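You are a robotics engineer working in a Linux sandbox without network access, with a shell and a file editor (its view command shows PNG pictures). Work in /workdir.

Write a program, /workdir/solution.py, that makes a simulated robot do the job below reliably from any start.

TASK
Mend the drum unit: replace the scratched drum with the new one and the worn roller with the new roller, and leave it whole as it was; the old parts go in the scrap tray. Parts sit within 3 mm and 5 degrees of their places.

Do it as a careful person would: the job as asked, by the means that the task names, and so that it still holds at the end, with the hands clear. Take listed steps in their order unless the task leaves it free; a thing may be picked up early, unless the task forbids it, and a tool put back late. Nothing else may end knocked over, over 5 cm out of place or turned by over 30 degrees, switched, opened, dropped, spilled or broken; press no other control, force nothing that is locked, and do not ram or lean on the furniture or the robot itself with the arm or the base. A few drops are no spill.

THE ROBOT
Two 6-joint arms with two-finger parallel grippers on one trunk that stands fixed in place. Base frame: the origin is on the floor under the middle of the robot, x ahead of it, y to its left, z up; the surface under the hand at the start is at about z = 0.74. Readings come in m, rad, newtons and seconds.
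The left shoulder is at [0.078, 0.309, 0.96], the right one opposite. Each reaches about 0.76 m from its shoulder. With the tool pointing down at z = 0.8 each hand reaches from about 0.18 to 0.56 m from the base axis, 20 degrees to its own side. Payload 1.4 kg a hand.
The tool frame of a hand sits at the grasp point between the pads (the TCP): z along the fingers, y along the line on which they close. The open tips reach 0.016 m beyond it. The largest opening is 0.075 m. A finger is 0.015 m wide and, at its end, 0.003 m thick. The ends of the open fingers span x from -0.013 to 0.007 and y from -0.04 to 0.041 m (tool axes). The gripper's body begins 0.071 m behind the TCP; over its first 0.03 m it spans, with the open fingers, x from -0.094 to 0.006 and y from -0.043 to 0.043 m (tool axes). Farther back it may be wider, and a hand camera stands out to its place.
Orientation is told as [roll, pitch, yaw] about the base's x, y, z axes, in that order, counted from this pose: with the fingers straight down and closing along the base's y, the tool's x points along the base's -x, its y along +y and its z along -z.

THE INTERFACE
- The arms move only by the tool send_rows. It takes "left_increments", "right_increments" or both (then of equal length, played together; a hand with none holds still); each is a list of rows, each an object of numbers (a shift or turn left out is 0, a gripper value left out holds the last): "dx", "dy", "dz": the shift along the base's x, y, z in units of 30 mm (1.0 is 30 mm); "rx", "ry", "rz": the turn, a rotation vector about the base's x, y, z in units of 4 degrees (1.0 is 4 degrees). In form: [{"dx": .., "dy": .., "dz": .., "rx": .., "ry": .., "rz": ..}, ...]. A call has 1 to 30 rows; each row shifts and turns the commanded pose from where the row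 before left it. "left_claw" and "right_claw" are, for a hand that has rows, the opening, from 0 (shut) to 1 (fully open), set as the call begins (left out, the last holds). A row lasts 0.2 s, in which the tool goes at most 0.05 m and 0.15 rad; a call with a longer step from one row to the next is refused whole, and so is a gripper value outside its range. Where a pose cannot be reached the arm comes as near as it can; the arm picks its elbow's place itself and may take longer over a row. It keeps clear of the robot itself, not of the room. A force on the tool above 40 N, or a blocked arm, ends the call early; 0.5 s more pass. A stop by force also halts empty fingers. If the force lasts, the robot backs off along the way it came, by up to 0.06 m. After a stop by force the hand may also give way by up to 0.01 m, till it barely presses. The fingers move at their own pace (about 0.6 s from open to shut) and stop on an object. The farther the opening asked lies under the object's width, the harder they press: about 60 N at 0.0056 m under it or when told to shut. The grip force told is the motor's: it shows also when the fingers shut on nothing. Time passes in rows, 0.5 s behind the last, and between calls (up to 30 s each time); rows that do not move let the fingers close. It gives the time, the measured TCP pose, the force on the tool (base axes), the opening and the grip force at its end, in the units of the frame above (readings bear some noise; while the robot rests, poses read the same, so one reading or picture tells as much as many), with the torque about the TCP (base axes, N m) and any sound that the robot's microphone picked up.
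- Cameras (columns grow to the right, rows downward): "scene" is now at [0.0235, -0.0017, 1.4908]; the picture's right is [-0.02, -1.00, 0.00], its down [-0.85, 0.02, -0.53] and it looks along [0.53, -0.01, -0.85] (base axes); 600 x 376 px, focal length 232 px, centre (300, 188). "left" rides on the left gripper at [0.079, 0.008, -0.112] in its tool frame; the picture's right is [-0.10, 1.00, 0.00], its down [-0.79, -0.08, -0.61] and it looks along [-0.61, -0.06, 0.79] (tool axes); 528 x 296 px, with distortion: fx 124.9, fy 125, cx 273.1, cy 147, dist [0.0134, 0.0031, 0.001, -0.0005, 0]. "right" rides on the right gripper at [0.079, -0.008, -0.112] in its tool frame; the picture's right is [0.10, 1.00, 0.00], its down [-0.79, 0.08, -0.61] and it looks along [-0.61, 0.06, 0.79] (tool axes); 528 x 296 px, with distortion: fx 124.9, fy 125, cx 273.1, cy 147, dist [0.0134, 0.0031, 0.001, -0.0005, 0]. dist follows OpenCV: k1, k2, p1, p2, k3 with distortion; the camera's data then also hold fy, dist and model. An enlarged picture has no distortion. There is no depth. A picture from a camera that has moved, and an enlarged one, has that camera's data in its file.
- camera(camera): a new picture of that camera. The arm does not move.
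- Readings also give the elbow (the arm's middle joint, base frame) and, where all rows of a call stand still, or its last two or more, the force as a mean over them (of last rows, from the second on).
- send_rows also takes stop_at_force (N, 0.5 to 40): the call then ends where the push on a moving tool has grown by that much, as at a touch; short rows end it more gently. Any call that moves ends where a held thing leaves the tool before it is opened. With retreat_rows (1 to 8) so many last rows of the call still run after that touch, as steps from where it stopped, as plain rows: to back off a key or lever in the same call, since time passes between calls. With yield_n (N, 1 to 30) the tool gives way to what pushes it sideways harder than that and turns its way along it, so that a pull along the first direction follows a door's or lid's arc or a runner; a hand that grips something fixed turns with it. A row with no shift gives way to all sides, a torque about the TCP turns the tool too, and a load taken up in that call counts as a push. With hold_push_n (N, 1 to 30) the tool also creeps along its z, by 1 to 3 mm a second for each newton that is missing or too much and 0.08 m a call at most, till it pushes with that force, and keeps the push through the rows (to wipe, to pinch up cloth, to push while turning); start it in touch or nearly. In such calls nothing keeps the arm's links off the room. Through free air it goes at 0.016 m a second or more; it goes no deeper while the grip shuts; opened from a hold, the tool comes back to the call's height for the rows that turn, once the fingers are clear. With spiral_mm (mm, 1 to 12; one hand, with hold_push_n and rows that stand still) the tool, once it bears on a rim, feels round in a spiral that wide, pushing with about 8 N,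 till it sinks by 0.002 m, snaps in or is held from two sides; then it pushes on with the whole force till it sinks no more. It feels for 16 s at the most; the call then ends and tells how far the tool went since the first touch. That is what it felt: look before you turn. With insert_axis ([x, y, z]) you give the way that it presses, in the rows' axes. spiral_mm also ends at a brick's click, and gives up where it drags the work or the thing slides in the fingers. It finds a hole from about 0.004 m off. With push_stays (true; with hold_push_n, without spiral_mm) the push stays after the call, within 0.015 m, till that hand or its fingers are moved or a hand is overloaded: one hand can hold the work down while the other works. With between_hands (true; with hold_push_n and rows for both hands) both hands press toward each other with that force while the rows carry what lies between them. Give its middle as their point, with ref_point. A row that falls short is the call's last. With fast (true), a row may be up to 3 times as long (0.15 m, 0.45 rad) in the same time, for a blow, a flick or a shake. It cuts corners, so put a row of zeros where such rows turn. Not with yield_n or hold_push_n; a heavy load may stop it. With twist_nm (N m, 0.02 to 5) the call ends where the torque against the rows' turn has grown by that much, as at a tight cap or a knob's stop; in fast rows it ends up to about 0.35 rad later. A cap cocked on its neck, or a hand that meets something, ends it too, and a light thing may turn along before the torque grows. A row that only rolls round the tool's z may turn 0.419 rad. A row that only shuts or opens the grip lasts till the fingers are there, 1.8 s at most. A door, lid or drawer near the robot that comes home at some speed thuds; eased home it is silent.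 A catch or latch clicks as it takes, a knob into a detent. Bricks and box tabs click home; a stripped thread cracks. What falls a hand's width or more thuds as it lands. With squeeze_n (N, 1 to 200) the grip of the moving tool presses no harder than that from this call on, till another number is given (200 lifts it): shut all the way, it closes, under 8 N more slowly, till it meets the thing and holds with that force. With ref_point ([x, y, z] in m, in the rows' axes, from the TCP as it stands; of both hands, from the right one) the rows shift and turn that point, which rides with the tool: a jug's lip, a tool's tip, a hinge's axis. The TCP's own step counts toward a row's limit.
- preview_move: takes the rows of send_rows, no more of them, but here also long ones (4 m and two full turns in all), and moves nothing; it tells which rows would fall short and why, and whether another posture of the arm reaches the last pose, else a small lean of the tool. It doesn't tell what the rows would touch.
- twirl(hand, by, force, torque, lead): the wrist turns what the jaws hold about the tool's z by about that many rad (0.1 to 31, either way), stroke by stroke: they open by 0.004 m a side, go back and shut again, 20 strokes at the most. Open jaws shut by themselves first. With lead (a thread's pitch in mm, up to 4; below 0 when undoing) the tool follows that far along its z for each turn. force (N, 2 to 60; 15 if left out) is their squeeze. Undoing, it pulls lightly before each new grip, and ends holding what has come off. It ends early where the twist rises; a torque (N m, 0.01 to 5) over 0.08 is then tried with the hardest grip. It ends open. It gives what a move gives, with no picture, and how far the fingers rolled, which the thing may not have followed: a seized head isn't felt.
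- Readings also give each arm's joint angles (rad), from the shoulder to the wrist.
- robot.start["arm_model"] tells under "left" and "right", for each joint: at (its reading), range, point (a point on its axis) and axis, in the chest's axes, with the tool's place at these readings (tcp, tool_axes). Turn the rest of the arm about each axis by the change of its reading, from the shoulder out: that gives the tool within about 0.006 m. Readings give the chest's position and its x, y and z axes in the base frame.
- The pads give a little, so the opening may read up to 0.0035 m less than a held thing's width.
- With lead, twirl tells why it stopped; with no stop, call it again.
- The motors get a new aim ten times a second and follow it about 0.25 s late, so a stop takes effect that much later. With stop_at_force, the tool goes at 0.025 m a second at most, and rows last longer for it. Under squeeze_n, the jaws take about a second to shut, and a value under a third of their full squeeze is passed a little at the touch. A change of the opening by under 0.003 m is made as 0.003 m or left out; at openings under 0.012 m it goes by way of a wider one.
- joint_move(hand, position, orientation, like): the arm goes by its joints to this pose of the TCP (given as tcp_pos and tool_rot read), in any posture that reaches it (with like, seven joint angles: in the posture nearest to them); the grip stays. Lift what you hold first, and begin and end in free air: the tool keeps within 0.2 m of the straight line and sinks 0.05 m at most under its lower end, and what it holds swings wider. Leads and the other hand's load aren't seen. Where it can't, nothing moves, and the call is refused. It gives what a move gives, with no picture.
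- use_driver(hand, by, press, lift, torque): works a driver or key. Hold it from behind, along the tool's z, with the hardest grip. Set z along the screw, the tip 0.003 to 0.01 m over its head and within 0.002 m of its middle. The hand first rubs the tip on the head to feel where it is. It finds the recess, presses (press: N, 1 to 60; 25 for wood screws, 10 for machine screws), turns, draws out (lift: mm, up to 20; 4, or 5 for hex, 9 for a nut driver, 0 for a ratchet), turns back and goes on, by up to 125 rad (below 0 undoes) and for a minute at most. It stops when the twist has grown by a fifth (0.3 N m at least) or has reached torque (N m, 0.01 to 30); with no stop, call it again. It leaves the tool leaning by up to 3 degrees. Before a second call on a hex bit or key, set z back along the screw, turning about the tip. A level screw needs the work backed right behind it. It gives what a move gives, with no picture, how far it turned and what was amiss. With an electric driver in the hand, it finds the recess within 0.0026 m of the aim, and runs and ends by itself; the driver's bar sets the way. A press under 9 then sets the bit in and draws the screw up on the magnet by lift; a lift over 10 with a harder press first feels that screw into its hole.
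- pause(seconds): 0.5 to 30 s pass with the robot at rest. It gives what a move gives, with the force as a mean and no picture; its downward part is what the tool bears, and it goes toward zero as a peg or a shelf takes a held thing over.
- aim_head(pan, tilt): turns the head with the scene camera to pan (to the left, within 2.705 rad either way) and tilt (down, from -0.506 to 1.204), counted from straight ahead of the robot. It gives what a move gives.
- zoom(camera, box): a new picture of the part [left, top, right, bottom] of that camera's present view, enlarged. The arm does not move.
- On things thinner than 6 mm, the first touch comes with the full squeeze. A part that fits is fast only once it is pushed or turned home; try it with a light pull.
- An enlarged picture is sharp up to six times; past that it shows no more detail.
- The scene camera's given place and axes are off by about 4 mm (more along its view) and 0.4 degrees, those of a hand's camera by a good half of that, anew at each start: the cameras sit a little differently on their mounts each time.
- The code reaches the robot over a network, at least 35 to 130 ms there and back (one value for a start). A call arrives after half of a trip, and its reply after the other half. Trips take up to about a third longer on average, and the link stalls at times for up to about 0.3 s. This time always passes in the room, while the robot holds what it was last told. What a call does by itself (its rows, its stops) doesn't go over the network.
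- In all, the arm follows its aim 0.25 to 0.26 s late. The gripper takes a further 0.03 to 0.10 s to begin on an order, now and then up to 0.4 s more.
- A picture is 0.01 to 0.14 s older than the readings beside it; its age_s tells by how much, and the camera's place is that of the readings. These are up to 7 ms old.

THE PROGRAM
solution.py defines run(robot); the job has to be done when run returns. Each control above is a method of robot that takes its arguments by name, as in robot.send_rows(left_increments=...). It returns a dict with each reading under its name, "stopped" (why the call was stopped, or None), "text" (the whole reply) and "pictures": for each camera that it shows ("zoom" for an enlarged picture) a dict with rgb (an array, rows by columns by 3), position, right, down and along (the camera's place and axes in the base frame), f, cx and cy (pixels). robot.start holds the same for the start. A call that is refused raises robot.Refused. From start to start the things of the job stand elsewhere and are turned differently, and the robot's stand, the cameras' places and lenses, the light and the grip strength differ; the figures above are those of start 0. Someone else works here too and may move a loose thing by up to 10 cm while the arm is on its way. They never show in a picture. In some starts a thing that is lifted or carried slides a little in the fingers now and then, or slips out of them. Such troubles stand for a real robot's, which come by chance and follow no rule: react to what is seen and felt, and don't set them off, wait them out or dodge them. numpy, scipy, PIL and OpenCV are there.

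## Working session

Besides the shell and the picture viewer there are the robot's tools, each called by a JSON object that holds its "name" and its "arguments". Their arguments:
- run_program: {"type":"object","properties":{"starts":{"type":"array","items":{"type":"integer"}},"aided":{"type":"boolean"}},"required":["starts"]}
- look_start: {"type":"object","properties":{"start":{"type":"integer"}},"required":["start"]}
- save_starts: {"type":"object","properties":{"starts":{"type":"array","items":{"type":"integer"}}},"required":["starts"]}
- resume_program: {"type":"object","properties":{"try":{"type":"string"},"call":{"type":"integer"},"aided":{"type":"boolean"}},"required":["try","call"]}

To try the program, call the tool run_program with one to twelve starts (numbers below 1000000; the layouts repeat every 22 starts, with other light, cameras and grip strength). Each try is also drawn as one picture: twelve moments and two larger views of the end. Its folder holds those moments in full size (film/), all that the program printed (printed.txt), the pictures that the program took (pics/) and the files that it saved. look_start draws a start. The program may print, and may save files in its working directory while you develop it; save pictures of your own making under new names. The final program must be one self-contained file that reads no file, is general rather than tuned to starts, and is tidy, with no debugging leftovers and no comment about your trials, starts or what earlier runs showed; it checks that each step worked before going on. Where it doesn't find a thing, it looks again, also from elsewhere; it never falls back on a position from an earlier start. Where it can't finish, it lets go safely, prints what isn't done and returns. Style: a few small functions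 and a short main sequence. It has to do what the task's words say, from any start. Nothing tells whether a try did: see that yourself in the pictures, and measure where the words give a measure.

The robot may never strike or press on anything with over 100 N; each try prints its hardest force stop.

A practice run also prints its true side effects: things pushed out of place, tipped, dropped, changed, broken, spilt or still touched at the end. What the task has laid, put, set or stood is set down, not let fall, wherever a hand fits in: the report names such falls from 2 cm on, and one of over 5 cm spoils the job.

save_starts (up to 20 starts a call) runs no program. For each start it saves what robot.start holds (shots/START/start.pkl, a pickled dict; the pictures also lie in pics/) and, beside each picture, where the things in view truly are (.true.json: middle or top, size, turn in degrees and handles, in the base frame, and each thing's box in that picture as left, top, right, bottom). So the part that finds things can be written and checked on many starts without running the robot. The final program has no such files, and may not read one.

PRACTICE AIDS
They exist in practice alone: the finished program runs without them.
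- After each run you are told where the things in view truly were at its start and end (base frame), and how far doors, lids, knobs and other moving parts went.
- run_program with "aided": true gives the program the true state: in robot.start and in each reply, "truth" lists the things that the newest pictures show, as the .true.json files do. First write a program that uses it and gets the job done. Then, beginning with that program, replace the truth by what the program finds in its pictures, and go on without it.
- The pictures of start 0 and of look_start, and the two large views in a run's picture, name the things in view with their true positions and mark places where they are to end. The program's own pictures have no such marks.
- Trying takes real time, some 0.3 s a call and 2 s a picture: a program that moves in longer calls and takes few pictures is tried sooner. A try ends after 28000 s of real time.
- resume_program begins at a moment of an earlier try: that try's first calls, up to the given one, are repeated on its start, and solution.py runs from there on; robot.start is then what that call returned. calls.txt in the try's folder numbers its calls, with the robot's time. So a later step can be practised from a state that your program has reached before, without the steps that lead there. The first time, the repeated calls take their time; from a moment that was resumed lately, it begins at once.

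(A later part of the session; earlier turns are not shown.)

```bash
cd /workdir && cat src/a_geom.py src/b_parts.py src/c_vision.py
```

```text
"""Mend the drum unit: the new roller and drum go in, the old ones into the scrap tray.

Lengths are in mm and poses are 4 x 4 matrices. In the frame of the housing x runs along
the rods, y towards the hopper and z up.
"""
import itertools

import cv2
import numpy as np
from numpy.linalg import inv, norm
from scipy.ndimage import gaussian_filter1d
from scipy.spatial import ConvexHull
from scipy.spatial.transform import Rotation

TABLE = 740.0
DOWN = np.diag([-1.0, 1.0, -1.0, 1.0])


# ---------------------------------------------------------------- poses and shapes

def pose(position=(0, 0, 0), axes=np.eye(3)):
    matrix = np.eye(4)
    matrix[:3, :3], matrix[:3, 3] = axes, position
    return matrix


def shift(x=0, y=0, z=0):
    return pose((x, y, z))


def twist(step):
    """The pose of a shift and a rotation vector."""
    return pose(step[:3], cv2.Rodrigues(np.array(step[3:], float))[0])


def turn(axis, degrees):
    return twist(np.eye(6)[3 + 'xyz'.index(axis)] * np.radians(degrees))


def between(start, end):
    """The shift and rotation vector, in base axes, that lead from one pose to another."""
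    spin = Rotation.from_matrix(end[:3, :3] @ start[:3, :3].T).as_rotvec()
    return np.r_[end[:3, 3] - start[:3, 3], spin]


def moved(start, step):
    return pose(start[:3, 3] + step[:3], twist(step)[:3, :3] @ start[:3, :3])


def carry(frame, points):
    return np.asarray(points) @ frame[:3, :3].T + frame[:3, 3]


def heading(frame):
    return np.degrees(np.arctan2(frame[1, 0], frame[0, 0]))


def level(frame, height):
    """The same place and heading, lying flat at the given height."""
    return shift(*frame[:2, 3], height) @ turn('z', heading(frame))


class Solid:
    """A convex piece of one colour."""

    def __init__(self, corners, colour):
        self.corners, self.colour = np.array(corners, float), colour
        hull = ConvexHull(self.corners)
        self.planes = np.unique(hull.equations.round(6), axis=0)
        edges = np.array([(face[k - 1], face[k - 2], i, j)
                          for i, face in enumerate(hull.simplices)
                          for k, j in enumerate(hull.neighbors[i])
                          if j > i and hull.equations[i, :3] @ hull.equations[j, :3] < 0.99999])
        self.ends, self.sides = self.corners[edges[:, :2]], hull.equations[edges[:, 2:]]
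        self.low, self.high = self.corners.min(0), self.corners.max(0)


def block(xs, ys, zs, colour, rounding=0):
    corners = np.array(list(itertools.product(xs, ys, zs)), float)
    ways = np.array(list(itertools.product((0, 1), repeat=3))[1:])
    insets = rounding * (ways / norm(ways, axis=1)[:, None] - 1)
    corners = corners[:, None] + np.sign(corners - corners.mean(0))[:, None] * insets
    return Solid(np.unique(corners.reshape(-1, 3), axis=0), colour)


def rod(xs, radius, colour):
    angles = np.linspace(0, 2 * np.pi, 32 if radius > 5 else 16, endpoint=False)
    return Solid([(x, radius * np.cos(a), radius * np.sin(a)) for x in xs for a in angles], colour)


def both_ends(near, far):
    return (-far, -near), (near, far)


class Body:
    """Solids at a pose, which is given relative to the body that they ride on, if any."""

    def __init__(self, solids, local, parent=None):
        self.solids, self.local, self.parent = solids, local, parent

    @property
    def pose(self):
        return self.local if self.parent is None else self.parent.pose @ self.local

    @property
    def corners(self):
        return carry(self.pose, np.vstack([solid.corners for solid in self.solids]))

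    def rides(self, other):
        return self is other or (self.parent is not None and self.parent.rides(other))

    def attach(self, parent):
        self.local, self.parent = self.pose if parent is None else inv(parent.pose) @ self.pose, parent

    def distance(self, points):
        """How near any of the points comes to the boxes round the solids."""
        points = carry(inv(self.pose), points)
        return min(norm(np.maximum(np.maximum(solid.low - points, points - solid.high), 0), axis=1).min()
                   for solid in self.solids)


# ---------------------------------------------------------------- the things

HOUSING = [
    block((-139, 139), (-38.5, 39), (0, 8.2), 'black', 1.5),
    block((-125, 125), (9.2, 39), (5, 34.5), 'black', 3),
    block((-30, 30), (18.2, 34.3), (34.4, 34.6), 'white'),
    block((-105, 105), (7.7, 10.2), (27.7, 30.8), 'amber'),
    *[block(xs, (-33, -5), (7, 60), 'black') for xs in both_ends(135, 139)],
    *[block(xs, ys, (7, 60), 'black') for xs in both_ends(119.5, 135) for ys in ((-33, -23.5), (-14.5, -5))],
    *[block(xs, (16.3, 29.5), (34, 45), 'black') for xs in both_ends(66.5, 93.5)]]
GUARD = [
    block((-108, 108), (-47.3, 15.4), (-9, -6.7), 'orange'),
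    block((-108, 108), (-47.3, -45), (-33.7, -8), 'orange'),
    block((-108, 108), (7.8, 15.4), (-23.4, -8), 'orange'),
    block((-29, 29), (-7, 7), (-9, 7), 'orange', 2),
    block((-45, 45), (-40.3, -20.2), (-6.8, -6.6), 'white'),
    *[block(xs, (9, 14), (-33.7, -23), 'orange') for xs in both_ends(70.5, 89.5)]]
CLIP = [
    block((-7.1, 7.1), (-12.1, 12.1), (-7.4, 7.4), 'ivory', 2),
    block((-5.5, 5.5), (-3.8, 3.8), (-17.6, -7), 'ivory')]
DRUM = [
    rod((-110, 110), 12, 'teal'),
    *[rod(xs, 11.9, 'ivory') for xs in both_ends(110, 118)],
    *[rod(xs, 3.4, 'steel') for xs in both_ends(118, 133.5)]]
PINS = [rod(xs, 2, 'steel') for xs in both_ends(112, 133.5)]
NEW_ROLLER = [rod((-112, 112), 6, 'rubber'), *PINS]
WORN_ROLLER = [rod((-112, 112), 6, 'grey'), *PINS]
TRAY = [
    block((-147, 147), (-52, 52), (0, 4), 'red'),
    *[block(xs, (-50, 50), (2, 32), 'red') for xs in both_ends(147, 149.5)],
    *[block((-145, 145), ys, (4, 32), 'red') for ys in both_ends(52, 55)],
    *[block(xs, (-36, 36), (5, 26), 'white') for xs in both_ends(149.5, 149.7)]]
STAND = [block((-300, 170), (-450, 450), (0, 865), 'robot')]


class Part(Body):
    """A part of the unit.

    seat is its place in the housing, entry how far it travels into that place, and snaps
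    whether it is held there by a push fit. It is gripped across widths (along its y, and its x if
    there are two) with the fingertips depth below its origin.
    """

    def __init__(self, name, solids, seat, entry, widths, depth, snaps=False):
        super().__init__(solids, seat)
        self.name, self.seat, self.entry = name, seat, entry
        self.widths, self.depth, self.snaps = widths, depth, snaps
        self.round, self.fast = len(widths) == 1, False
        self.foot = -min(solid.low[2] for solid in solids)


def guard_part():
    return Part('guard', GUARD, shift(0, 11.5, 69), 10, (14, 58), 5.2, snaps=True)


def clip_part(end):
    return Part('clip', CLIP, shift(128 * end, -19, 67.1), 10.5, (24.2, 14.2), 5.5, snaps=True)


def drum_part(name):
    return Part(name, DRUM, shift(0, -19, 44), 28, (24,), 9)


def roller_part(name, solids):
    return Part(name, solids, shift(0, -19, 26), 36.5, (12,), 5)


# ---------------------------------------------------------------- fitting shapes to pictures

COLOURS = {'ground': (112, 114, 104), 'black': (38, 36, 38), 'rubber': (25, 24, 25), 'grey': (115, 112, 100),
           'white': (205, 198, 182), 'ivory': (190, 182, 165), 'steel': (140, 128, 120), 'amber': (110, 85, 35),
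           'orange': (205, 105, 35), 'teal': (25, 125, 100), 'red': (115, 35, 32)}
HUES = {'orange': (1, -0.3, -0.7), 'red': (1, -0.6, -0.6), 'teal': (-1, 0.65, 0.35)}
PALE = {'ground', 'grey', 'ivory', 'steel'}
EDGE_BIAS, REACHES, VOTE_REACH = 2.0, (8, 6, 4, 3, 2, 1.5, 1), 28


class View:
    """An undistorted picture and the body of the camera that took it."""

    def __init__(self, picture, camera):
        self.rgb, self.focal, self.camera = picture['rgb'], picture['f'], camera
        self.centre = np.array([picture['cx'], picture['cy']]) - 0.5
        self.size = np.array(self.rgb.shape[1::-1])
        self.image = cv2.GaussianBlur(self.rgb.astype(np.float32), (0, 0), 0.8)

    def pixels(self, points):
        """Where points, given in the camera's frame, show."""
        return points[..., :2] / np.maximum(points[..., 2:], 0.1) * self.focal + self.centre

    def rays(self, pixels):
        return np.c_[(pixels - self.centre) / self.focal, np.ones(len(pixels))]

    def sample(self, pixels):
        pixels = pixels.astype(np.float32)
        return cv2.remap(self.image, pixels[..., 0], pixels[..., 1], cv2.INTER_LINEAR,
                         borderMode=cv2.BORDER_REPLICATE)

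    def pieces(self, bodies):
        """The solids of the bodies, each with its pose in the camera's frame."""
        frames = [inv(self.camera.pose) @ body.pose for body in bodies]
        return [(solid, frame) for body, frame in zip(bodies, frames) for solid in body.solids]


def first_met(pieces, rays):
    """For each ray of a camera, the number of the nearest piece on it, or -1. The robot counts a little larger."""
    nearest, which = np.full(len(rays), np.inf), np.full(len(rays), -1)
    for number, (solid, frame) in enumerate(pieces):
        normals = solid.planes[:, :3] @ frame[:3, :3].T
        slopes = rays @ normals.T + 1e-12
        depths = (normals @ frame[:3, 3] - solid.planes[:, 3] + 2 * (solid.colour == 'robot')) / slopes
        entry = np.where(slopes < 0, depths, 0).max(1)
        met = (entry > 0) & (entry < np.where(slopes > 0, depths, np.inf).min(1)) & (entry < nearest)
        nearest[met], which[met] = entry[met], number
    return which


def silhouette(view, solid, frame):
    """Points along a solid's outline in the camera's frame, and their outward normals in the picture."""
    facing = solid.sides @ inv(frame)[:, 3]
    starts, ends = carry(frame, solid.ends[facing[:, 0] * facing[:, 1] < 0]).transpose(1, 0, 2)
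    lengths = norm(ends - starts, axis=1) * view.focal / np.maximum(np.minimum(starts, ends)[:, 2], 50)
    counts = np.clip(lengths / 4 + 0.5, 1, 120).astype(int)
    edge = np.repeat(np.arange(len(counts)), counts)
    along = (np.arange(len(edge)) - (np.cumsum(counts) - counts)[edge] + 0.5) / counts[edge]
    points = starts[edge] + (ends - starts)[edge] * along[:, None]
    normals = np.cross(starts, ends)[edge]
    normals = -np.sign(normals @ carry(frame, solid.corners.mean(0)))[:, None] * normals[:, :2]
    pixels = view.pixels(points)
    inside = (points[:, 2] > 20) & (pixels > 4).all(1) & (pixels < view.size - 5).all(1)
    return points[inside], (normals / norm(normals, axis=1)[:, None])[inside]


def contrast(inner, outer):
    """The direction in colour along which one side of an edge stands out, and whether it may also go the other way."""
    step = np.subtract(COLOURS[inner], COLOURS[outer])
    for name, hue in HUES.items():
        if name in (inner, outer) and {inner, outer} != {'teal', 'black'}:
            step = np.multiply(hue, 1 if name == inner else -1)
            break
    either = {inner, outer} <= PALE or {inner, outer} == {'black', 'rubber'}
    return np.r_[np.ones(3) / 3 ** 0.5 if either else step / norm(step), either]


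def outline(view, subjects, others):
    """The edges of the subjects that a view should show: their points, normals, contrasts and owners."""
    found = [silhouette(view, *piece) for piece in view.pieces(subjects)]
    piece = np.repeat(np.arange(len(found)), [len(points) for points, _ in found])
    points, normals = (np.vstack(part) for part in zip(*found))
    pieces = view.pieces([*subjects, *others])
    colours = np.array([solid.colour for solid, _ in pieces] + ['ground'])
    owners = np.array([number for number, body in enumerate(subjects) for _ in body.solids])
    pixels = np.vstack([view.pixels(points) + side * normals for side in (-2, 2)])
    inner, outer = first_met(pieces, view.rays(pixels)).reshape(2, -1)
    shown = (inner == piece) & (colours[outer] != 'robot') & (colours[outer] != colours[piece])
    pairs = list(zip(colours[piece[shown]], colours[outer[shown]]))
    table = {pair: contrast(*pair) for pair in set(pairs)}
    return points[shown], normals[shown], np.array([table[pair] for pair in pairs]), owners[piece[shown]]


def edge_profiles(view, pixels, normals, contrasts, offsets):
    """How much like each edge the picture is at offsets along its normal; the outermost two are left out."""
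    line = pixels[:, None] + offsets[None, :, None] * normals[:, None]
    across = (normals[:, ::-1] * [1, -1])[:, None]
    profile = sum(view.sample(line + side * across) for side in (-1.5, 0, 1.5)) / 3
    slope = np.einsum('nsc,nc->ns', profile[:, :-2] - profile[:, 2:], contrasts[:, :3])
    return np.where(contrasts[:, 3:], abs(slope), slope)


def find_edges(view, pixels, normals, contrasts, reach):
    """How far along each normal the picture's edge lies, and how strong it is."""
    offsets = np.arange(-reach - 1, reach + 1.01, 0.5)
    slope = edge_profiles(view, pixels, normals, contrasts, offsets)
    peaks = (slope[:, 1:-1] >= slope[:, :-2]) & (slope[:, 1:-1] > slope[:, 2:])
    scores = peaks * slope[:, 1:-1] * np.exp(-0.5 * (offsets[2:-2] / (0.8 * reach)) ** 2)
    best = scores.argmax(1)
    before, peak, after = (slope[np.arange(len(best)), best + k] for k in range(3))
    offset = offsets[best + 2] + 0.25 * (before - after) / np.minimum(before - 2 * peak + after, -1e-6)
    seen = scores.max(1) > 0
    return offset * seen, peak * seen


def pixel_slopes(view, points, normals, body):
    """How far edge points move along their normals as they follow a body's shifts and turns."""
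    frame = inv(view.camera.pose) @ body.pose
    gradient = np.c_[normals, -(normals * points[:, :2]).sum(1) / points[:, 2]] * view.focal / points[:, 2:]
    gradient = gradient @ frame[:3, :3]
    return np.c_[gradient, np.cross(carry(inv(frame), points), gradient)]


def vote(view, subjects, others):
    """The level motion of the subjects that lays their outlines on the most edges; ends count as much as sides."""
    points, normals, contrasts, _ = outline(view, subjects, others)
    if len(points) < 8:
        return np.eye(4)
    grid = np.array(list(itertools.product(*[np.linspace(-1, 1, 17)] * 2, np.linspace(-1, 1, 13))))
    frame = subjects[0].pose
    steps = np.c_[VOTE_REACH * grid[:, :2] @ frame[:2, :3], 0.22 * grid[:, 2:] * frame[2, :3]]
    slopes = pixel_slopes(view, points, normals, subjects[0])
    offsets = np.round(steps @ slopes.T).astype(int)
    window = abs(offsets).max() + 1
    edges = edge_profiles(view, view.pixels(points), normals, contrasts, np.arange(-window - 1, window + 2))
    blur = 2.2 * view.focal / np.median(points[:, 2])
    edges = gaussian_filter1d(np.tanh((edges / 16) ** 3).clip(0), blur, axis=1)
    weights = (slopes[:, :2] ** 2 / (1 + (slopes[:, :2] ** 2).sum(0))).sum(1)
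    scores = edges[np.arange(len(points)), offsets + window] @ weights * (1 - 0.03 * (grid ** 2).sum(1))
    return frame @ twist(steps[scores.argmax()]) @ inv(frame)


def fit(views, subjects, others, doubts, reaches=REACHES):
    """Move the bodies in doubt till the subjects' outlines lie on the edges in the views.

    doubts gives for each such body how far it may be off along (mm) and about (degrees) its own axes.
    Each round looks for edges within the next of the reaches (mm), and allows for blur making a subject
    look thicker or thinner. The other bodies only hide things. Gives each subject's match: the share of
    its outline that was found at its ends or along its sides, whichever is less.
    """
    spread = (np.array(list(doubts.values())) * np.r_[1, 1, 1, np.radians([1, 1, 1])]).ravel() + 1e-6
    change = np.zeros(len(spread))
    for reach in reaches:
        matrix, vector, tally = np.diag(spread ** -2), -change / spread ** 2, np.zeros((len(subjects), 2, 2))
        for view in views:
            points, normals, contrasts, owners = outline(view, subjects, others)
            scale = view.focal / np.median(points[:, 2]) if len(points) else np.inf
            if reach * scale > 45:
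                continue
            window = max(round(reach * scale), 3)
            offset, strength = find_edges(view, view.pixels(points), normals, contrasts, window)
            weight = (strength > 3) / (1 + (offset / (0.3 * window)) ** 2) ** 2 / (0.5 * window) ** 2
            slopes = np.hstack([pixel_slopes(view, points, normals, body) * np.array(
                [subject.rides(body) - view.camera.rides(body) for subject in subjects])[owners, None]
                for body in doubts])
            matrix += slopes.T @ (slopes * weight[:, None])
            vector += slopes.T @ (offset * weight)
            found = (strength > 3) & (abs(offset) < max(1.5, 0.7 * scale))
            for number, subject in enumerate(subjects):
                own = owners == number
                pull, total = slopes.T @ (own * weight), own @ weight + EDGE_BIAS ** -2
                matrix -= np.outer(pull, pull) / total
                vector -= pull * (offset @ (own * weight)) / total
                ways = pixel_slopes(view, points, normals, subject)[:, :2] ** 2
                tally[number] += np.array([found & own, own]) @ (ways / ways.sum(1)[:, None])
        step = np.linalg.solve(matrix, vector)
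        change += step
        for body, part in zip(doubts, step.reshape(-1, 6)):
            body.local = body.local @ twist(part)
    return dict(zip(subjects, (tally[:, 0] / (tally[:, 1] + 3)).min(1)))


# ---------------------------------------------------------------- searching pictures

def top_view(view, centre, extent, height, cell=2.0):
    """The view laid flat on a level plane; gives its colours and the (x, y) of each cell."""
    xs, ys = (np.arange(-size, size, cell) + middle for middle, size in zip(centre, extent))
    grid = np.stack(np.meshgrid(xs, ys, [height], indexing='ij'), -1)[:, :, 0]
    pixels = view.pixels(carry(inv(view.camera.pose), grid))
    return view.sample(pixels), grid[..., :2]


def likeness(image, colour):
    """How strongly each pixel leans towards a colour."""
    total = image.sum(-1) + 30
    if colour in HUES:
        return (image @ np.array(HUES[colour], np.float32)) / total
    return np.log(total) * (1 if colour in PALE else -1)


def bars(scores, grid, length, width, count):
    """The best places (x, y, heading) for a bar that stands out from its surroundings in a map of scores."""
    cell, side = grid[1, 0, 0] - grid[0, 0, 0], int(np.hypot(*scores.shape))
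    long, wide, found = round(length / cell), round(width / cell), []
    band = max(3, wide // 2)
    for angle in np.arange(0, 180, max(3, 400 / length)):
        warp = cv2.getRotationMatrix2D((scores.shape[1] / 2, scores.shape[0] / 2), -angle, 1)
        warp[:, 2] += (side - np.array(scores.shape[::-1])) / 2
        turned = cv2.warpAffine(scores, warp, (side, side), borderMode=cv2.BORDER_REPLICATE)
        along, across = cv2.blur(turned, (band, long)), cv2.blur(turned, (wide, band))
        flanks = np.maximum(*(np.roll(along, way * ((wide + band) // 2 + 2), 1) for way in (-1, 1)))
        ends = np.maximum(*(np.roll(across, way * ((long + band) // 2 + 2), 0) for way in (-1, 1)))
        response = cv2.blur(turned, (wide, long)) - 0.75 * flanks - 0.25 * ends
        rows, columns = np.nonzero(response == cv2.dilate(response, np.ones((long | 1, 2 * wide + 1))))
        cells = np.c_[columns, rows, np.ones(len(rows))] @ cv2.invertAffineTransform(warp).T
        found += [(response[row, column], *(grid[0, 0] + spot[::-1] * cell), angle)
                  for row, column, spot in zip(rows, columns, cells)
                  if (spot > 0).all() and (spot < scores.shape[::-1]).all()]
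    best = []
    for _, x, y, angle in sorted(found, reverse=True):
        if len(best) < count and all(np.hypot(x - other[0], y - other[1]) > max(width, length / 6) for other in best):
            best.append((x, y, angle))
    return best
```

```bash
cd /workdir && cat src/d_arm.py src/e_bench.py
```

```text
# ---------------------------------------------------------------- the arms

def finger(side, sections, colour):
    """A finger from its cross-sections (z, back edge, thickness)."""
    return [Solid([(x, side * y, z) for z, back, thick in pair for x in (back, 7.3) for y in (0, thick)], colour)
            for pair in zip(sections, sections[1:])]


def skin(solids, spacing):
    """Points spread along the edges of solids."""
    return np.vstack([np.linspace(start, end, int(norm(end - start) / spacing) + 2)
                      for solid in solids for start, end in solid.ends])


FINGER_SECTIONS = (16, -4, 2.8), (-6, -22, 6.9), (-45, -56, 22), (-71, -82, 28)
FINGERS = {side: finger(side, FINGER_SECTIONS, 'robot') for side in (-1, 1)}
PALM = [block((-94, 7), (-45, 45), (-101, -60), 'robot'), block((-80, -8), (-36, 36), (-205, -100), 'robot'),
        block((74, 104), (-22, 22), (-138, -108), 'robot'), block((-8, 75), (-12, 12), (-130, -116), 'robot')]
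FINGER_SKIN, PALM_SKIN = skin(FINGERS[1], 5), skin(PALM, 12)
UPPER_ARM, FOREARM, WRIST = 264.0, 252.2, 74.0
LINKS = [block((-40, length + 40), (-40, 40), (-40, 40), 'robot') for length in (UPPER_ARM, FOREARM, WRIST)]
LINK_SKINS = [skin([link], 20) for link in LINKS]
TOOL = shift(44, 0, 166.3)
JOINT_LIMITS = np.array([(-2.5, 2.5), (-3.1, 0.48), (0.26, 2.8), (-1.29, 1.77), (-1.53, 1.53), (-2.05, 2.05)])
STIFFNESS = np.array([230, 280, 180, 12, 12, 13]) * 1000
STILL = np.zeros(6)


def camera_pose(picture):
    axes = Rotation.from_matrix(np.c_[picture['right'], picture['down'], picture['along']])
    return pose(np.array(picture['position']) * 1000, axes.as_matrix())


class Arm:
    """One arm. Its hand is where the motors say, corrected by what its camera has shown."""

    def __init__(self, robot, name, readings):
        self.robot, self.name, self.readings = robot, name, readings
        self.side = 1 if name == 'left' else -1
        self.base = np.array(readings['chest position']) * 1000 + (60, 300 * self.side, 0)
        self.home = shift(250, 420 * self.side, 980) @ DOWN
        self.place_error, self.joint_error = np.zeros(3), np.zeros(6)
        self.aim, self.touch, self.snapped = self.told, None, False
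        self.hand = Body(PALM, self.told)
        self.camera = Body([], inv(self.told) @ camera_pose(robot.start['pictures'][name]), self.hand)

    def read(self, what):
        return self.readings[f'{self.name}_{what}']

    @property
    def told(self):
        axes = Rotation.from_euler('xyz', self.read('tool_rot')).as_matrix()
        return pose(np.array(self.read('tcp_pos')) * 1000, axes) @ DOWN

    @property
    def pose(self):
        return pose(self.place_error) @ self.forward(self.joints(self.told) + self.joint_error)

    @property
    def gap(self):
        return self.read('finger_gap') * 1000

    def learn(self):
        """Correct the readings so that they give the hand's fitted pose."""
        for _ in range(3):
            joints = self.joints(self.told) + self.joint_error
            turns = [between(self.forward(joints), self.forward(joints + 0.01 * row))[3:] for row in np.eye(6)[3:]]
            self.joint_error[3:] += 0.01 * np.linalg.solve(np.transpose(turns), between(self.pose, self.hand.pose)[3:])
            self.place_error += between(self.pose, self.hand.pose)[:3]

    def joints(self, target):
        """The six joint angles that reach a pose."""
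        wrist = pose(-self.base) @ target @ inv(TOOL)
        swing = np.arctan2(wrist[1, 3], wrist[0, 3])
        wrist = shift(-20) @ turn('z', -np.degrees(swing)) @ wrist
        pitch = np.arctan2(-wrist[2, 2], wrist[0, 2])
        out, down = wrist[0, 3] - WRIST * np.cos(pitch), -wrist[2, 3] - WRIST * np.sin(pitch)
        stretch = (out ** 2 + down ** 2 - UPPER_ARM ** 2 - FOREARM ** 2) / (2 * UPPER_ARM * FOREARM)
        bend = np.arccos(np.clip(stretch, -1, 1))
        lift = np.arctan2(down, out) - np.arctan2(FOREARM * np.sin(bend), UPPER_ARM + FOREARM * np.cos(bend))
        return np.array([swing, lift, bend, pitch - lift - bend, np.arcsin(wrist[1, 2]),
                         np.arctan2(wrist[1, 0], wrist[1, 1])])

    def frames(self, joints):
        """The poses of the three links and of the tool."""
        swing, lift, bend, pitch, side, roll = np.degrees(joints)
        upper = pose(self.base) @ turn('z', swing) @ shift(20) @ turn('y', lift)
        fore = upper @ shift(UPPER_ARM) @ turn('y', bend)
        wrist = fore @ shift(FOREARM) @ turn('y', pitch)
        return upper, fore, wrist, wrist @ shift(WRIST) @ turn('z', side) @ turn('y', 90) @ turn('z', roll) @ TOOL

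    def forward(self, joints):
        return self.frames(joints)[-1]

    def motors(self, target):
        """What the motors read with the hand truly at a pose."""
        return self.joints(pose(-self.place_error) @ target) - self.joint_error

    def margin(self, target):
        """How far (rad) the joints stay from their limits at a pose."""
        joints = self.motors(target)
        stretch = 1.6 * (np.cos(JOINT_LIMITS[2, 0]) - np.cos(joints[2]))
        return min((joints - JOINT_LIMITS[:, 0]).min(), (JOINT_LIMITS[:, 1] - joints).min(), stretch)

    def bodies(self, frame=None):
        """The palm, fingers and links, as they are or with the hand at another pose."""
        hand = self.hand if frame is None else Body(PALM, frame)
        return [hand, *(Body(solids, shift(y=side * self.gap / 2), hand) for side, solids in FINGERS.items()),
                *(Body([solid], link) for solid, link in zip(LINKS, self.frames(self.joints(hand.pose))))]

    def skin(self, frame):
        """Points on the palm and links with the hand at a pose."""
        links = zip(self.frames(self.joints(frame)), LINK_SKINS)
        return np.vstack([carry(frame, PALM_SKIN), *(carry(*link) for link in list(links)[1:])])

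    def send(self, steps, gap=None, **options):
        """Play steps of the tool; gives the last reply."""
        rows = [dict(zip(('dx', 'dy', 'dz', 'rx', 'ry', 'rz'), [*step[:3] / 30, *np.degrees(step[3:]) / 4]))
                for step in steps]
        if gap is not None:
            options[self.name + '_claw'] = float(np.clip(gap / 75, 0, 1))
        for first in range(0, len(rows), 30):
            reply = self.robot.send_rows(**{self.name + '_increments': rows[first:first + 30]}, **options)
            self.readings.update(reply)
            self.snapped |= 'snap' in reply['text']
            if reply['stopped']:
                break
        self.hand.local = self.pose
        self.aim = self.told if reply['stopped'] else moved(self.aim, np.sum(steps, axis=0))
        return reply

    def way(self, target):
        return between(self.told, self.forward(self.motors(target)))

    def step(self, change, pace=25, after=(), **options):
        """Move straight by a shift and turn, at most pace mm a row."""
        change = np.r_[change, STILL][:6]
        count = int(max(norm(change[:3]) / pace, norm(change[3:]) / 0.12)) + 1
        return self.send([change / count] * count + list(after), **options)

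    def go(self, target, **options):
        return self.step(self.way(target), **options)

    def settle(self, target, tolerance=0.7, **options):
        """Move to a pose and nudge the arm, which friction holds back, till it is there."""
        self.go(target, **options)
        for _ in range(7):
            error = self.way(target)
            if norm(error * (1, 1, 0.5, 80, 80, 80)) < tolerance or self.force() > 8:
                break
            self.step(0.8 * error, after=[STILL])
        self.aim = self.told

    def travel(self, target, load=np.zeros((1, 3)), **options):
        """Move to a pose with all joints turning evenly, keeping the load's points (tool frame) from dipping."""
        start, end = self.joints(self.told), self.motors(target)
        path = [self.forward(joints) for joints in np.linspace(start, end, int(abs(end - start).max() / 0.06) + 2)]
        lowest = np.array([carry(frame, load)[:, 2].min() for frame in path])
        path = [shift(z=dip) @ frame for dip, frame in zip(np.maximum(min(lowest[[0, -1]]) - lowest, 0), path)]
        path = [self.forward(np.clip(self.joints(frame), *JOINT_LIMITS.T)) for frame in path]
        return self.send([between(*pair) for pair in zip([self.told, *path[1:]], path[1:])], **options)

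    def bear(self, force):
        """Aim the soft joints so that the fingertips, where they are, bear straight down with a force."""
        joints = self.joints(self.told)
        heights = np.array([carry(self.forward(joints + row), (0, 0, 14))[2] for row in np.eye(7, 6, -1) / 1000])
        target = self.forward(joints - force * 1000 * (heights[1:] - heights[0]) / STIFFNESS)
        return self.step(between(self.aim, target), pace=4, after=[STILL] * 2)

    def press(self, force):
        """Go down till something is met, and bear on it with a force or till it snaps home."""
        for _ in range(8):
            if self.force() > 4:
                break
            self.step([0, 0, -2], after=[STILL] * 2)
        self.touch, load = shift(z=1.5) @ self.aim, self.force()
        while 4 < self.force() < force - 3 and load < 1.4 * force and not self.snapped:
            load += np.clip(0.6 * (force - self.force()), 3, 6)
            if self.bear(load)['stopped']:
                break

    def ease(self):
        """Take back a press."""
        if self.touch is not None:
            self.step(between(self.aim, self.touch), pace=6)
        self.touch = None

    def grip(self, gap, **options):
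        return self.send([STILL], gap, **options)

    def force(self):
        """The upward force on the tool."""
        return self.read('wrist_force')[2]


# ---------------------------------------------------------------- knowing where things are

AREA_MIDDLE, AREA_EXTENT = (460, 50), (300, 500)
HAND_WINDOW = np.array([[-1.3, -1.18], [1.3, 0.28]])
SLIDES, HELD = (8, 8, 0, 0, 0, 6), (3, 3, 3, 2, 2, 2)
LOOSE, LOOSE_ROD = (8, 8, 1, 1, 1, 6), (8, 8, 4, 0, 0.5, 4)
HAND_BY_UNIT, HAND_BY_PART = (6, 6, 6, 3, 3, 3), (2, 2, 2, 0.5, 0.5, 0.5)


class Trouble(Exception):
    """A step did not go as planned."""


def box_points(middle, extent, height=TABLE):
    return np.array([(*np.add(middle, np.multiply(extent, signs)), height)
                     for signs in itertools.product((-1, 1), repeat=2)])


class Bench:
    """The robot, the things of the job and the ways of looking at them."""

    def __init__(self, robot):
        self.robot, self.lenses = robot, robot.start['pictures']
        readings = dict(robot.start)
        self.arms = [Arm(robot, name, readings) for name in ('left', 'right')]
        self.scene, self.scene_doubt, self.matches = None, (0, 0, 6, 0.2, 0.2, 0.2), {}
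        self.housing, self.tray = Body(HOUSING, np.eye(4)), Body(TRAY, np.eye(4))
        self.housing.name, self.tray.name = 'housing', 'scrap tray'
        self.guard, self.clips = guard_part(), [clip_part(-1), clip_part(1)]
        self.old_drum, self.new_drum = drum_part('scratched drum'), drum_part('new drum')
        self.worn_roller = roller_part('worn roller', WORN_ROLLER)
        self.new_roller = roller_part('new roller', NEW_ROLLER)
        self.things = [self.housing, self.guard, *self.clips, self.old_drum, self.worn_roller]
        for part in self.things[1:]:
            part.parent = self.housing

    def group(self, thing):
        """A thing with all that is fixed to it."""
        root = self.housing if thing.rides(self.housing) else thing
        return [root, *(other for other in self.things if other is not root and other.rides(root))]

    def view(self, arm, points):
        """An enlarged picture of points, from an arm's camera or else from the head."""
        name, camera = (arm.name, arm.camera) if arm else ('scene', self.scene)
        lens = self.lenses[name]
        centre, size = np.array([lens['cx'], lens['cy']]), np.array(lens['rgb'].shape[1::-1])
        local = carry(inv(camera.pose), points)
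        rays = local[:, :2] / np.maximum(local[:, 2:], 1)
        pixels = np.clip((np.clip(rays, *HAND_WINDOW) if arm else rays) * lens['f'] + centre, 0, size)
        span = np.clip((np.ptp(pixels, axis=0) / size).max(), 1 / 6, 1) * size
        corner = np.clip((pixels.max(0) + pixels.min(0) - span) / 2, 0, size - span)
        box = [round(edge) for edge in (*corner, *(corner + span))]
        return View(self.robot.zoom(camera=name, box=box)['pictures']['zoom'], camera)

    def view_of(self, arm, bodies, border):
        corners = np.vstack([body.corners for body in bodies])
        return self.view(arm, np.vstack([corners + way * border for way in (*np.eye(3)[:2], *-np.eye(3)[:2])]))

    def others(self, subjects):
        """All that may hide the subjects."""
        return [thing for thing in self.things if thing not in subjects] + [
            body for arm in self.arms for body in arm.bodies()]

    def seek(self, views, subjects, doubts):
        """Fit the bodies in doubt, if need be after a vote on the first; they stay put unless the first subject shows."""
        start, results = [body.local for body in doubts], []
        for attempt in range(2):
            if attempt:
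                group, mover = self.group(subjects[0]), next(iter(doubts))
                motion = vote(views[0], group, self.others(group))
                mover.local = (motion if mover is group[0] else inv(motion)) @ mover.local
            matches = fit(views, subjects, self.others(subjects), doubts)
            results.append((matches[subjects[0]], matches, [body.local for body in doubts]))
            for body, local in zip(doubts, start):
                body.local = local
            if matches[subjects[0]] > 0.7:
                break
        best, self.matches, fitted = max(results, key=lambda result: result[0])
        if best > 0.45:
            for body, local in zip(doubts, fitted):
                body.local = local
        return best > 0.45

    def look(self, arm, thing, held=None, detail=None):
        """Fit how the hand stands to a thing and how a held part sits in the hand; tells if the thing is there."""
        group = self.group(thing)
        root, subjects = group[0], group + [held] * bool(held)
        views = [self.view_of(arm, group, 20), self.view_of(None, subjects, 20)]
        if detail is not None:
            views.append(self.view(arm, box_points(detail[:2], (25, 25), detail[2])))
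        if root is self.housing:
            self.seek(views[1:2], group, {root: SLIDES})
            doubts = {arm.hand: HAND_BY_UNIT, root: SLIDES}
        else:
            doubts = {root: LOOSE_ROD if root.round else LOOSE, arm.hand: HAND_BY_PART}
        if held:
            doubts[held] = HELD
        seen = self.seek(views, subjects, doubts)
        arm.learn()
        return seen

    def guesses(self, view, thing):
        """Poses at which a thing may lie in a view."""
        marker = self.guard if self.guard.rides(thing) else thing
        corners = carry(inv(thing.pose) @ marker.pose, np.vstack([solid.corners for solid in marker.solids[:2]]))
        (length, width, _), middle = np.ptp(corners, axis=0), (corners.min(0) + corners.max(0)) / 2
        height = TABLE + (thing.foot + 6 * thing.round if isinstance(thing, Part) else 0)
        image, grid = top_view(view, AREA_MIDDLE, AREA_EXTENT, height + middle[2])
        scores = likeness(image, marker.solids[0].colour)
        flips = (0, 180) if thing in (self.housing, self.guard) else (0,)
        return [shift(x, y, height) @ turn('z', angle + flip) @ shift(*-middle[:2])
                for x, y, angle in bars(scores, grid, length, width, 4) for flip in flips]

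    def search(self, thing):
        """Look for a thing all over the table."""
        view, group, results = self.view(None, box_points(AREA_MIDDLE, AREA_EXTENT)), self.group(thing), []
        for thing.local in self.guesses(view, thing):
            thing.local = vote(view, group, self.others(group)) @ thing.local
            results.append((fit([view], group, self.others(group), {thing: SLIDES}, (6, 4, 3))[thing], thing.local))
        for _, thing.local in sorted(results, key=lambda result: -result[0])[:3]:
            if self.watch(thing):
                return True
        return False

    def watch(self, thing):
        """Fit a thing, about where it was, in a close picture from the head; tells if it is there."""
        group = self.group(thing)
        seen = self.seek([self.view_of(None, group, 25)], group, {group[0]: SLIDES, self.scene: self.scene_doubt})
        if seen:
            self.scene_doubt = np.zeros(6)
        return seen

    def seated(self, part):
        """Whether the head's camera sees a part in its seat; if so, it is taken to be there."""
        before, part.parent, part.local = (part.parent, part.local), self.housing, part.seat
        view = self.view_of(None, [part], 15)
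        match = fit([view], [part], self.others([part]), {part: (1, 1, 1, 1, 1, 1)}, REACHES[2:])[part]
        there = match > 0.4 and self.misfit(part, part.seat).max() < 2.5
        part.parent, part.local = (self.housing, part.seat) if there else before
        return there

    def misfit(self, part, seat):
        """How far the ends of a part are from those of a seat, along the housing's axes."""
        ends = np.array([part.solids[0].low, part.solids[0].high]) * (1, not part.round, 0)
        return abs(carry(inv(self.housing.pose) @ part.pose, ends) - carry(seat, ends)).max(0)

    def find(self, thing):
        """Find a thing with the head's camera, where it was last seen or else anywhere."""
        root = self.group(thing)[0]
        if not (root in self.things and self.watch(root)) and not self.search(root):
            raise Trouble(f'the {root.name} is not to be seen')
        if root not in self.things:
            self.things.append(root)

    def free_places(self):
        """A map of how far each place on the table is from the nearest thing or edge, its brightness and its (x, y)."""
        image, grid = top_view(self.view(None, box_points(AREA_MIDDLE, AREA_EXTENT)), AREA_MIDDLE, AREA_EXTENT, TABLE)
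        shade = np.log(cv2.GaussianBlur(image, (0, 0), 1.2) + 15)
        window = np.ones((5, 5))
        rough = (cv2.dilate(shade, window) - cv2.erode(shade, window)).max(-1) > 0.13
        brightness = image.mean(-1) / np.percentile(image.mean(-1), 75)
        plain = (brightness > 0.5) & (np.ptp(shade, axis=-1) < 0.5)
        near = (grid[..., 0] > 215) & (grid[..., 1] > self.tray.corners[:, 1].min())
        free = np.pad(~rough & plain & near, 1).astype(np.uint8)
        return 2 * cv2.distanceTransform(free, cv2.DIST_L2, 5)[1:-1, 1:-1], brightness, grid

    def align_camera(self, arm):
        """Find where a hand's camera sits on its mount from how it sees the open fingertips."""
        tips, roots = ([Body(finger(side, sections, colour), shift(y=side * arm.gap / 2), arm.hand) for side in (-1, 1)]
                       for sections, colour in ((FINGER_SECTIONS[:2], 'black'), (FINGER_SECTIONS[1:], 'robot')))
        before = arm.camera.local
        matches = fit([self.view_of(arm, tips, 8)], tips, roots, {arm.camera: (3, 3, 5, 0, 0, 0)})
        if min(matches.values()) < 0.45:
            arm.camera.local = before
            return False
        return True
```

```bash
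cd /workdir && cat src/f_plan.py src/g_job.py src/z_main.py
```

```text
# ---------------------------------------------------------------- choosing hands and grips

HOVER = 55
HOLD_FORCE, PULL_FORCE, PUSH_FORCE, UNIT_WEIGHT = 28, 9, 29, 5.5


def tip_pose(lean, depth):
    """The tool leaning towards x, with the fingertips' lowest corner depth under the origin."""
    corner = max(7.3 * np.sin(np.radians(lean)), -4 * np.sin(np.radians(lean)))
    return turn('y', -lean) @ DOWN @ shift(-1.5, 0, (depth - 0.8 * corner) / np.cos(np.radians(lean)) - 16)


def grips(part):
    """Ways to hold a part: a cost, the tool's pose in the part's frame and the width between the pads.

    Rods are taken off the middle, so that the hand's camera sees their nearer end.
    """
    for (quarter, width), flip, lean in itertools.product(enumerate(part.widths), (0, 180), range(-10, 45, 5)):
        if not (part.round and flip):
            cost = ((lean - 8) / 35) ** 2 + 0.4 * (width < 15 and not part.round)
            yield cost, turn('z', 90 * quarter + flip) @ shift(-38 * part.round) @ tip_pose(lean, part.depth), width


def stances(part, frame):
    """The poses in which a part fills the same place, each with a cost."""
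    if not part.round:
        return [(0, frame)]
    side = np.cross((0, 0, 1), frame[:3, 0])
    frame = pose(frame[:3, 3], np.c_[frame[:3, 0], side / norm(side), np.cross(frame[:3, 0], side / norm(side))])
    return [((roll / 40) ** 2, frame @ turn('z', flip) @ turn('x', roll))
            for flip in (0, 180) for roll in range(-40, 50, 10)]


def strain(arm, frame):
    """A cost for how near to its limits an arm works at a pose and above it."""
    margin = min(arm.margin(frame), arm.margin(shift(z=HOVER) @ frame))
    return np.inf if margin < 0.1 else 12 * max(0.4 - margin, 0) ** 2


def has_room(arm, frame, gap, obstacles, play):
    """Whether the fingers, the palm and the links stay clear of the table and the obstacles."""
    fingers = np.vstack([carry(frame, (FINGER_SKIN + (0, gap / 2, 0)) * (1, side, 1)) for side in (-1, 1)])
    skin = arm.skin(frame)
    return (skin[:, 2].min() > TABLE + 35 and Body(STAND, np.eye(4)).distance(skin) > 5
            and all(body.distance(fingers) > play and body.distance(skin) > 8 for body in obstacles))


def best_place(bench, arm, part, grip, gap, places, play=0.8):
    """The cheapest of the places at which an arm can hold a part with a grip, and its cost."""
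    obstacles = [thing for thing in bench.things if thing is not part]
    options = [(cost + extra + strain(arm, stance @ grip), stance)
               for cost, place in places for extra, stance in stances(part, place)]
    for cost, stance in sorted(options, key=lambda option: option[0])[:12]:
        if cost < np.inf and has_room(arm, stance @ grip, gap, obstacles, play):
            return cost, stance
    return np.inf, None


def plans(bench, part, places):
    """Ways to take a part so that it can go to one of the places, best first: arm, grip, width, the part's stance."""
    found = []
    for arm, (cost, grip, width) in itertools.product(bench.arms, grips(part)):
        taking, stance = best_place(bench, arm, part, grip, width + 12, [(0, part.pose)])
        if taking < np.inf:
            leaving, _ = best_place(bench, arm, part, grip, width + 10, places)
            if leaving < np.inf:
                found.append((cost + taking + leaving, (arm, grip, width, stance)))
    return [plan for _, plan in sorted(found, key=lambda option: option[0])]


def holds(part):
    """Ways to press on the hopper so that the housing stays down while a part is pulled: cost and tool pose."""
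    for x, y in itertools.product((-117, -55, -25, 0, 25, 55, 117), (20, 33.5)):
        load = (HOLD_FORCE * np.array([x, y]) - PULL_FORCE * part.seat[:2, 3]) / (HOLD_FORCE + UNIT_WEIGHT - PULL_FORCE)
        tipping = (abs(load) / (139, 39)).max()
        if tipping < 1:
            for tilt, towards, spin in itertools.product((0, 12, 24, 36), range(0, 360, 45), range(0, 360, 45)):
                if tilt or not towards:
                    axes = turn('z', towards) @ turn('y', -tilt) @ turn('z', spin) @ DOWN
                    lowest = carry(axes, list(itertools.product((-4, 7.3), (-2.8, 2.8), [16])))
                    tip = lowest[lowest[:, 2] < lowest[:, 2].min() + 1].mean(0)
                    yield tipping ** 4 + (tilt / 40) ** 2, shift(x, y, 34.5) @ pose(-tip) @ axes


def plan_hold(bench, part, puller, frame):
    """The best pose, in the housing's frame, for the other hand to hold it down while a part is pulled."""
    holder = next(arm for arm in bench.arms if arm is not puller)
    pulling = [body for rise in (0, HOVER) for body in puller.bodies(shift(z=rise) @ frame)]
    options = [(cost + strain(holder, bench.housing.pose @ hold), hold) for cost, hold in holds(part)]
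    for cost, hold in sorted(options, key=lambda option: option[0]):
        there = shift(z=5) @ bench.housing.pose @ hold
        if cost < np.inf and has_room(holder, there, 0, bench.things, play=3.5):
            points = np.vstack([holder.skin(there), carry(there, FINGER_SKIN)])
            if all(body.distance(points) > 22 for body in pulling):
                return holder, hold
    return None


def parking_places(bench, part):
    """Free places on the table for a part to stand, with their costs. Clips show best on dark ground."""
    room, brightness, grid = bench.free_places()
    rim, seat, found = skin(part.solids[:1], 10), bench.housing.pose @ part.seat, []
    for turned in range(-120, 121, 30):
        axes = turn('z', heading(seat) + turned)
        cells = np.round(carry(axes, rim)[:, :2] / 2).astype(int)
        clearance = np.min([np.roll(room, tuple(-cell), (0, 1))[::10, ::10] for cell in cells], axis=0)
        for (x, y), clear, bright in zip(grid[::10, ::10][clearance > 12], clearance[clearance > 12],
                                         brightness[::10, ::10][clearance > 12]):
            way = np.hypot(x - seat[0, 3], y - seat[1, 3])
            cost = max(45 - clear, 0) / 25 + way / 500 + abs(turned) / 200 + max(x - 480, 290 - x, 0) / 100
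            found.append((cost + 2.5 * bright * (part in bench.clips), shift(x, y, TABLE + part.foot) @ axes))
    places = []
    for cost, place in sorted(found, key=lambda option: option[0]):
        if len(places) < 40 and all(norm(between(place, other) * (1, 1, 1, 0, 0, 100)) > 45 for _, other in places):
            places.append((cost, place))
    return places


def tray_places(bench, part):
    """Lanes along the scrap tray that are free for a rod."""
    bench.find(bench.tray)
    lanes = [bench.tray.pose @ shift(0, y, 4 + part.foot) for y in (-30, -20, 0, 20, 30)]
    axis = np.linspace((-110, 0, 0), (110, 0, 0), 12)
    gaps = [min([30] + [thing.distance(carry(lane, axis)) - part.foot for thing in bench.things
                        if thing not in (part, bench.tray)]) for lane in lanes]
    return [(cost + (30 - gap) / 30, lane) for lane, gap, cost in zip(lanes, gaps, (0.1, 0, 0.6, 0, 0.1)) if gap > 3]



def seat_places(bench, part):
    return [(0, bench.housing.pose @ part.seat)]


# ---------------------------------------------------------------- moves

CRUISE = TABLE + 92


def carried(bench, arm):
    return next((thing for thing in bench.things if thing.parent is arm.hand), None)


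def carrier(bench, part):
    return next((arm for arm in bench.arms if part.parent is arm.hand), None)


def check_grip(bench, arm):
    part = carried(bench, arm)
    if part and arm.gap < min(part.widths) - 5:
        part.attach(None)
        bench.things.remove(part)
        raise Trouble(f'the {part.name} slipped out')


def fly(bench, arm, target, gap=None):
    """Go up, over everything on the table and down to a pose, with whatever the hand carries."""
    part = carried(bench, arm)
    load = np.vstack([[(0, 0, 16)], *([carry(inv(arm.hand.pose), part.corners)] if part else [])])
    rise, drop = (max(CRUISE - carry(frame, load)[:, 2].min(), 0) for frame in (arm.pose, target))
    if rise > 3:
        arm.step([0, 0, rise])
    arm.travel(shift(z=drop) @ target, load, gap=gap)
    check_grip(bench, arm)
    if norm(arm.way(shift(z=drop) @ target)[:3]) > 30:
        raise Trouble('the arm was held up')
    arm.settle(target, 4)
    check_grip(bench, arm)


def withdraw(bench, arm):
    """Take an arm straight up and out of the head's view."""
    arm.ease()
    if norm(arm.way(arm.home)[:3]) > 30:
        arm.step([0, 0, max(CRUISE + 30 - arm.pose[2, 3], 1)], pace=12)
        arm.travel(arm.home)


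def close_in(bench, arm, thing, local, gap, rise=14):
    """Bring the hand to a pose that is given in a thing's frame, looking on the way."""
    fly(bench, arm, shift(z=HOVER) @ thing.pose @ local, gap)
    if not bench.look(arm, thing):
        raise Trouble(f'the {thing.name} is not where it was')
    for _ in range(4):
        arm.settle(shift(z=rise) @ thing.pose @ local, 1.5)
        if not bench.look(arm, thing, detail=(thing.pose @ local @ shift(z=16))[:3, 3]):
            raise Trouble(f'the {thing.name} is lost from sight')
        error = arm.way(shift(z=rise) @ thing.pose @ local)
        if norm(error[:2]) < 3 and norm(error[3:]) < 0.03:
            break
    arm.settle(shift(z=4) @ thing.pose @ local, pace=8)
    arm.go(thing.pose @ local, pace=3)


def hold_down(bench, arm, hold):
    close_in(bench, arm, bench.housing, hold, 0, rise=35)
    arm.snapped = False
    arm.press(HOLD_FORCE)
    if arm.force() < HOLD_FORCE - 8:
        raise Trouble('the finger found no hold on the housing')


def take(bench, arm, part, grip, width):
    """Grip a part and lift it clear."""
    close_in(bench, arm, part, grip, width + 12)
    arm.grip(0)
    if abs(arm.gap + 1 - width) > 3:
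        arm.grip(width + 12)
        raise Trouble(f'the grip missed the {part.name}')
    lift = part.entry + 14 if part.parent is bench.housing else 20
    part.attach(arm.hand)
    part.fast = False
    arm.step([0, 0, lift], pace=3, after=[STILL] * 2)
    check_grip(bench, arm)
    if arm.force() < -7:
        arm.step([0, 0, -lift], pace=3)
        release(bench, arm, part)
        raise Trouble(f'the {part.name} is stuck')


def pick_up(bench, part, places):
    """Take a part so that it can go to one of the places; the other hand holds the housing against a pull."""
    snapped = part.snaps and part.parent is bench.housing
    for arm, grip, width, stance in plans(bench, part, places)[:12]:
        hold = plan_hold(bench, part, arm, stance @ grip) if snapped else None
        if hold or not snapped:
            part.local = part.local @ inv(part.pose) @ stance
            if hold:
                hold_down(bench, *hold)
            take(bench, arm, part, grip, width)
            if hold:
                withdraw(bench, hold[0])
            return True
    return False


def release(bench, arm, part):
    part.attach(None)
    arm.grip(arm.gap + 11)
    arm.step([0, 0, 35], pace=8)


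def set_down(bench, arm, part, place):
    """Lower a part till it rests on what is under it and let go."""
    fly(bench, arm, shift(z=40) @ place @ inv(part.local))
    arm.settle(shift(z=9) @ place @ inv(part.local), 2, pace=10)
    for _ in range(3):
        arm.step([0, 0, place[2, 3] - 8 - part.pose[2, 3]], pace=3, stop_at_force=5)
        if part.pose[2, 3] < place[2, 3] + 3.5:
            break
    check_grip(bench, arm)
    release(bench, arm, part)
    part.local = level(part.pose, place[2, 3])


def line_up(bench, arm, part, seat, rise):
    """Hold a part over its seat, correcting till the camera sees it there."""
    focus = seat @ shift(-122 * part.round)
    for _ in range(6):
        arm.settle(shift(z=rise) @ bench.housing.pose @ seat @ inv(part.local))
        check_grip(bench, arm)
        detail = None if part is bench.guard else (shift(z=rise - 8) @ bench.housing.pose @ focus)[:3, 3]
        if not bench.look(arm, bench.housing, held=part, detail=detail):
            raise Trouble('the housing is lost from sight')
        if (bench.misfit(part, shift(z=rise) @ seat) < (0.8, 1.5 if part.round else 0.8, 2.5)).all():
            return


def sink(bench, arm, part, seat, rise):
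    """Lower a part into the housing and see that it has followed."""
    arm.go(shift(z=rise) @ bench.housing.pose @ seat @ inv(part.local), pace=3)
    check_grip(bench, arm)
    bench.look(arm, bench.housing, held=part)
    if bench.misfit(part, shift(z=rise) @ seat)[2] > (4.5 if part.round else 7.5):
        arm.step([0, 0, part.entry + 10 - rise], pace=4)
        raise Trouble(f'the {part.name} caught on the housing')


def insert(bench, arm, part, place):
    """Put a part into the housing, push it home if it snaps, and let go."""
    seat = inv(bench.housing.pose) @ place
    fly(bench, arm, shift(z=part.entry + 25) @ place @ inv(part.local))
    if not bench.look(arm, bench.housing, held=part):
        raise Trouble('the housing is not where it was')
    line_up(bench, arm, part, seat, part.entry + 5)
    arm.snapped, grip = False, inv(part.local)
    for rise in (part.entry - 14, 0) if part.round else (0,):
        sink(bench, arm, part, seat, rise)
    if part.snaps:
        arm.press(PUSH_FORCE)
        arm.ease()
    release(bench, arm, part)
    part.parent, part.local = bench.housing, part.seat
    for force in (PUSH_FORCE + 2, PUSH_FORCE + 7):
        if part.snaps and not arm.snapped:
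            close_in(bench, arm, part, shift(z=part.depth + 7.4) @ grip, 0)
            arm.press(force)
            arm.ease()
    part.fast = arm.snapped or not part.snaps


# ---------------------------------------------------------------- the job

def is_parked(bench, part):
    return part.parent is None and bench.housing.distance(part.corners) > 10


def is_scrapped(bench, part):
    return (abs(carry(inv(bench.tray.pose), part.corners)[:, :2]) < (152, 57)).all()


def is_mounted(bench, part):
    return part.fast and part.parent is bench.housing


PARK, SCRAP = (parking_places, set_down, is_parked), (tray_places, set_down, is_scrapped)
MOUNT = seat_places, insert, is_mounted


def locate(bench, part):
    """Find the housing and a part: where it was left, in its seat or anywhere."""
    bench.find(bench.housing)
    if part.parent is bench.housing:
        if bench.seated(part):
            return
    elif part in bench.things and bench.watch(part):
        return
    if part in bench.things:
        bench.things.remove(part)
    part.attach(None)
    if bench.seated(part):
        bench.things.append(part)
    else:
        bench.find(part)


def advance(bench, part, goal):
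    """Take a part to its goal or, if no hand can do that in one go, to a free place on the table."""
    for places, leave, _ in (goal, PARK):
        places = places(bench, part)
        if carrier(bench, part) or pick_up(bench, part, places):
            arm = carrier(bench, part)
            _, place = best_place(bench, arm, part, inv(part.local), arm.gap + 10, places, play=-1)
            if place is not None:
                return leave(bench, arm, part, place)
    raise Trouble(f'no hand can move the {part.name}')


def bring(bench, part, goal):
    """Work on a part till it is seen at its goal."""
    for _ in range(8):
        try:
            if carrier(bench, part):
                check_grip(bench, carrier(bench, part))
                bench.find(bench.housing)
            else:
                locate(bench, part)
                if goal[2](bench, part):
                    return True
            advance(bench, part, goal)
        except (Trouble, bench.robot.Refused) as trouble:
            print(f'{part.name}: {trouble}')
        for arm in sorted(bench.arms, key=lambda arm: arm.touch is not None):
            withdraw(bench, arm)
    return False


def survey(bench):
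    """Move the arms out of the view, find the things and set up the hands' cameras."""
    for arm in bench.arms:
        arm.travel(arm.home, gap=75)
    bench.robot.aim_head(pan=0.05, tilt=1.05)
    bench.scene = Body([], camera_pose(bench.robot.camera(camera='scene')['pictures']['scene']))
    if not bench.search(bench.housing):
        raise Trouble('the drum unit is not to be seen')
    for thing in (bench.tray, bench.new_drum, bench.new_roller):
        bench.find(thing)
    for arm in bench.arms:
        for y in (60, 160, 260):
            arm.travel(shift(270, bench.housing.pose[1, 3] + y * arm.side, CRUISE + 25) @ DOWN)
            if bench.align_camera(arm):
                break
        withdraw(bench, arm)


def run(robot):
    bench = Bench(robot)
    survey(bench)
    steps = [*((part, PARK) for part in (bench.guard, *bench.clips)),
             *((part, SCRAP) for part in (bench.old_drum, bench.worn_roller)),
             *((part, MOUNT) for part in (bench.new_roller, bench.new_drum, *bench.clips, bench.guard))]
    for part, goal in steps:
        if not bring(bench, part, goal):
            print('not done:', part.name)
            return
    print('done')
```

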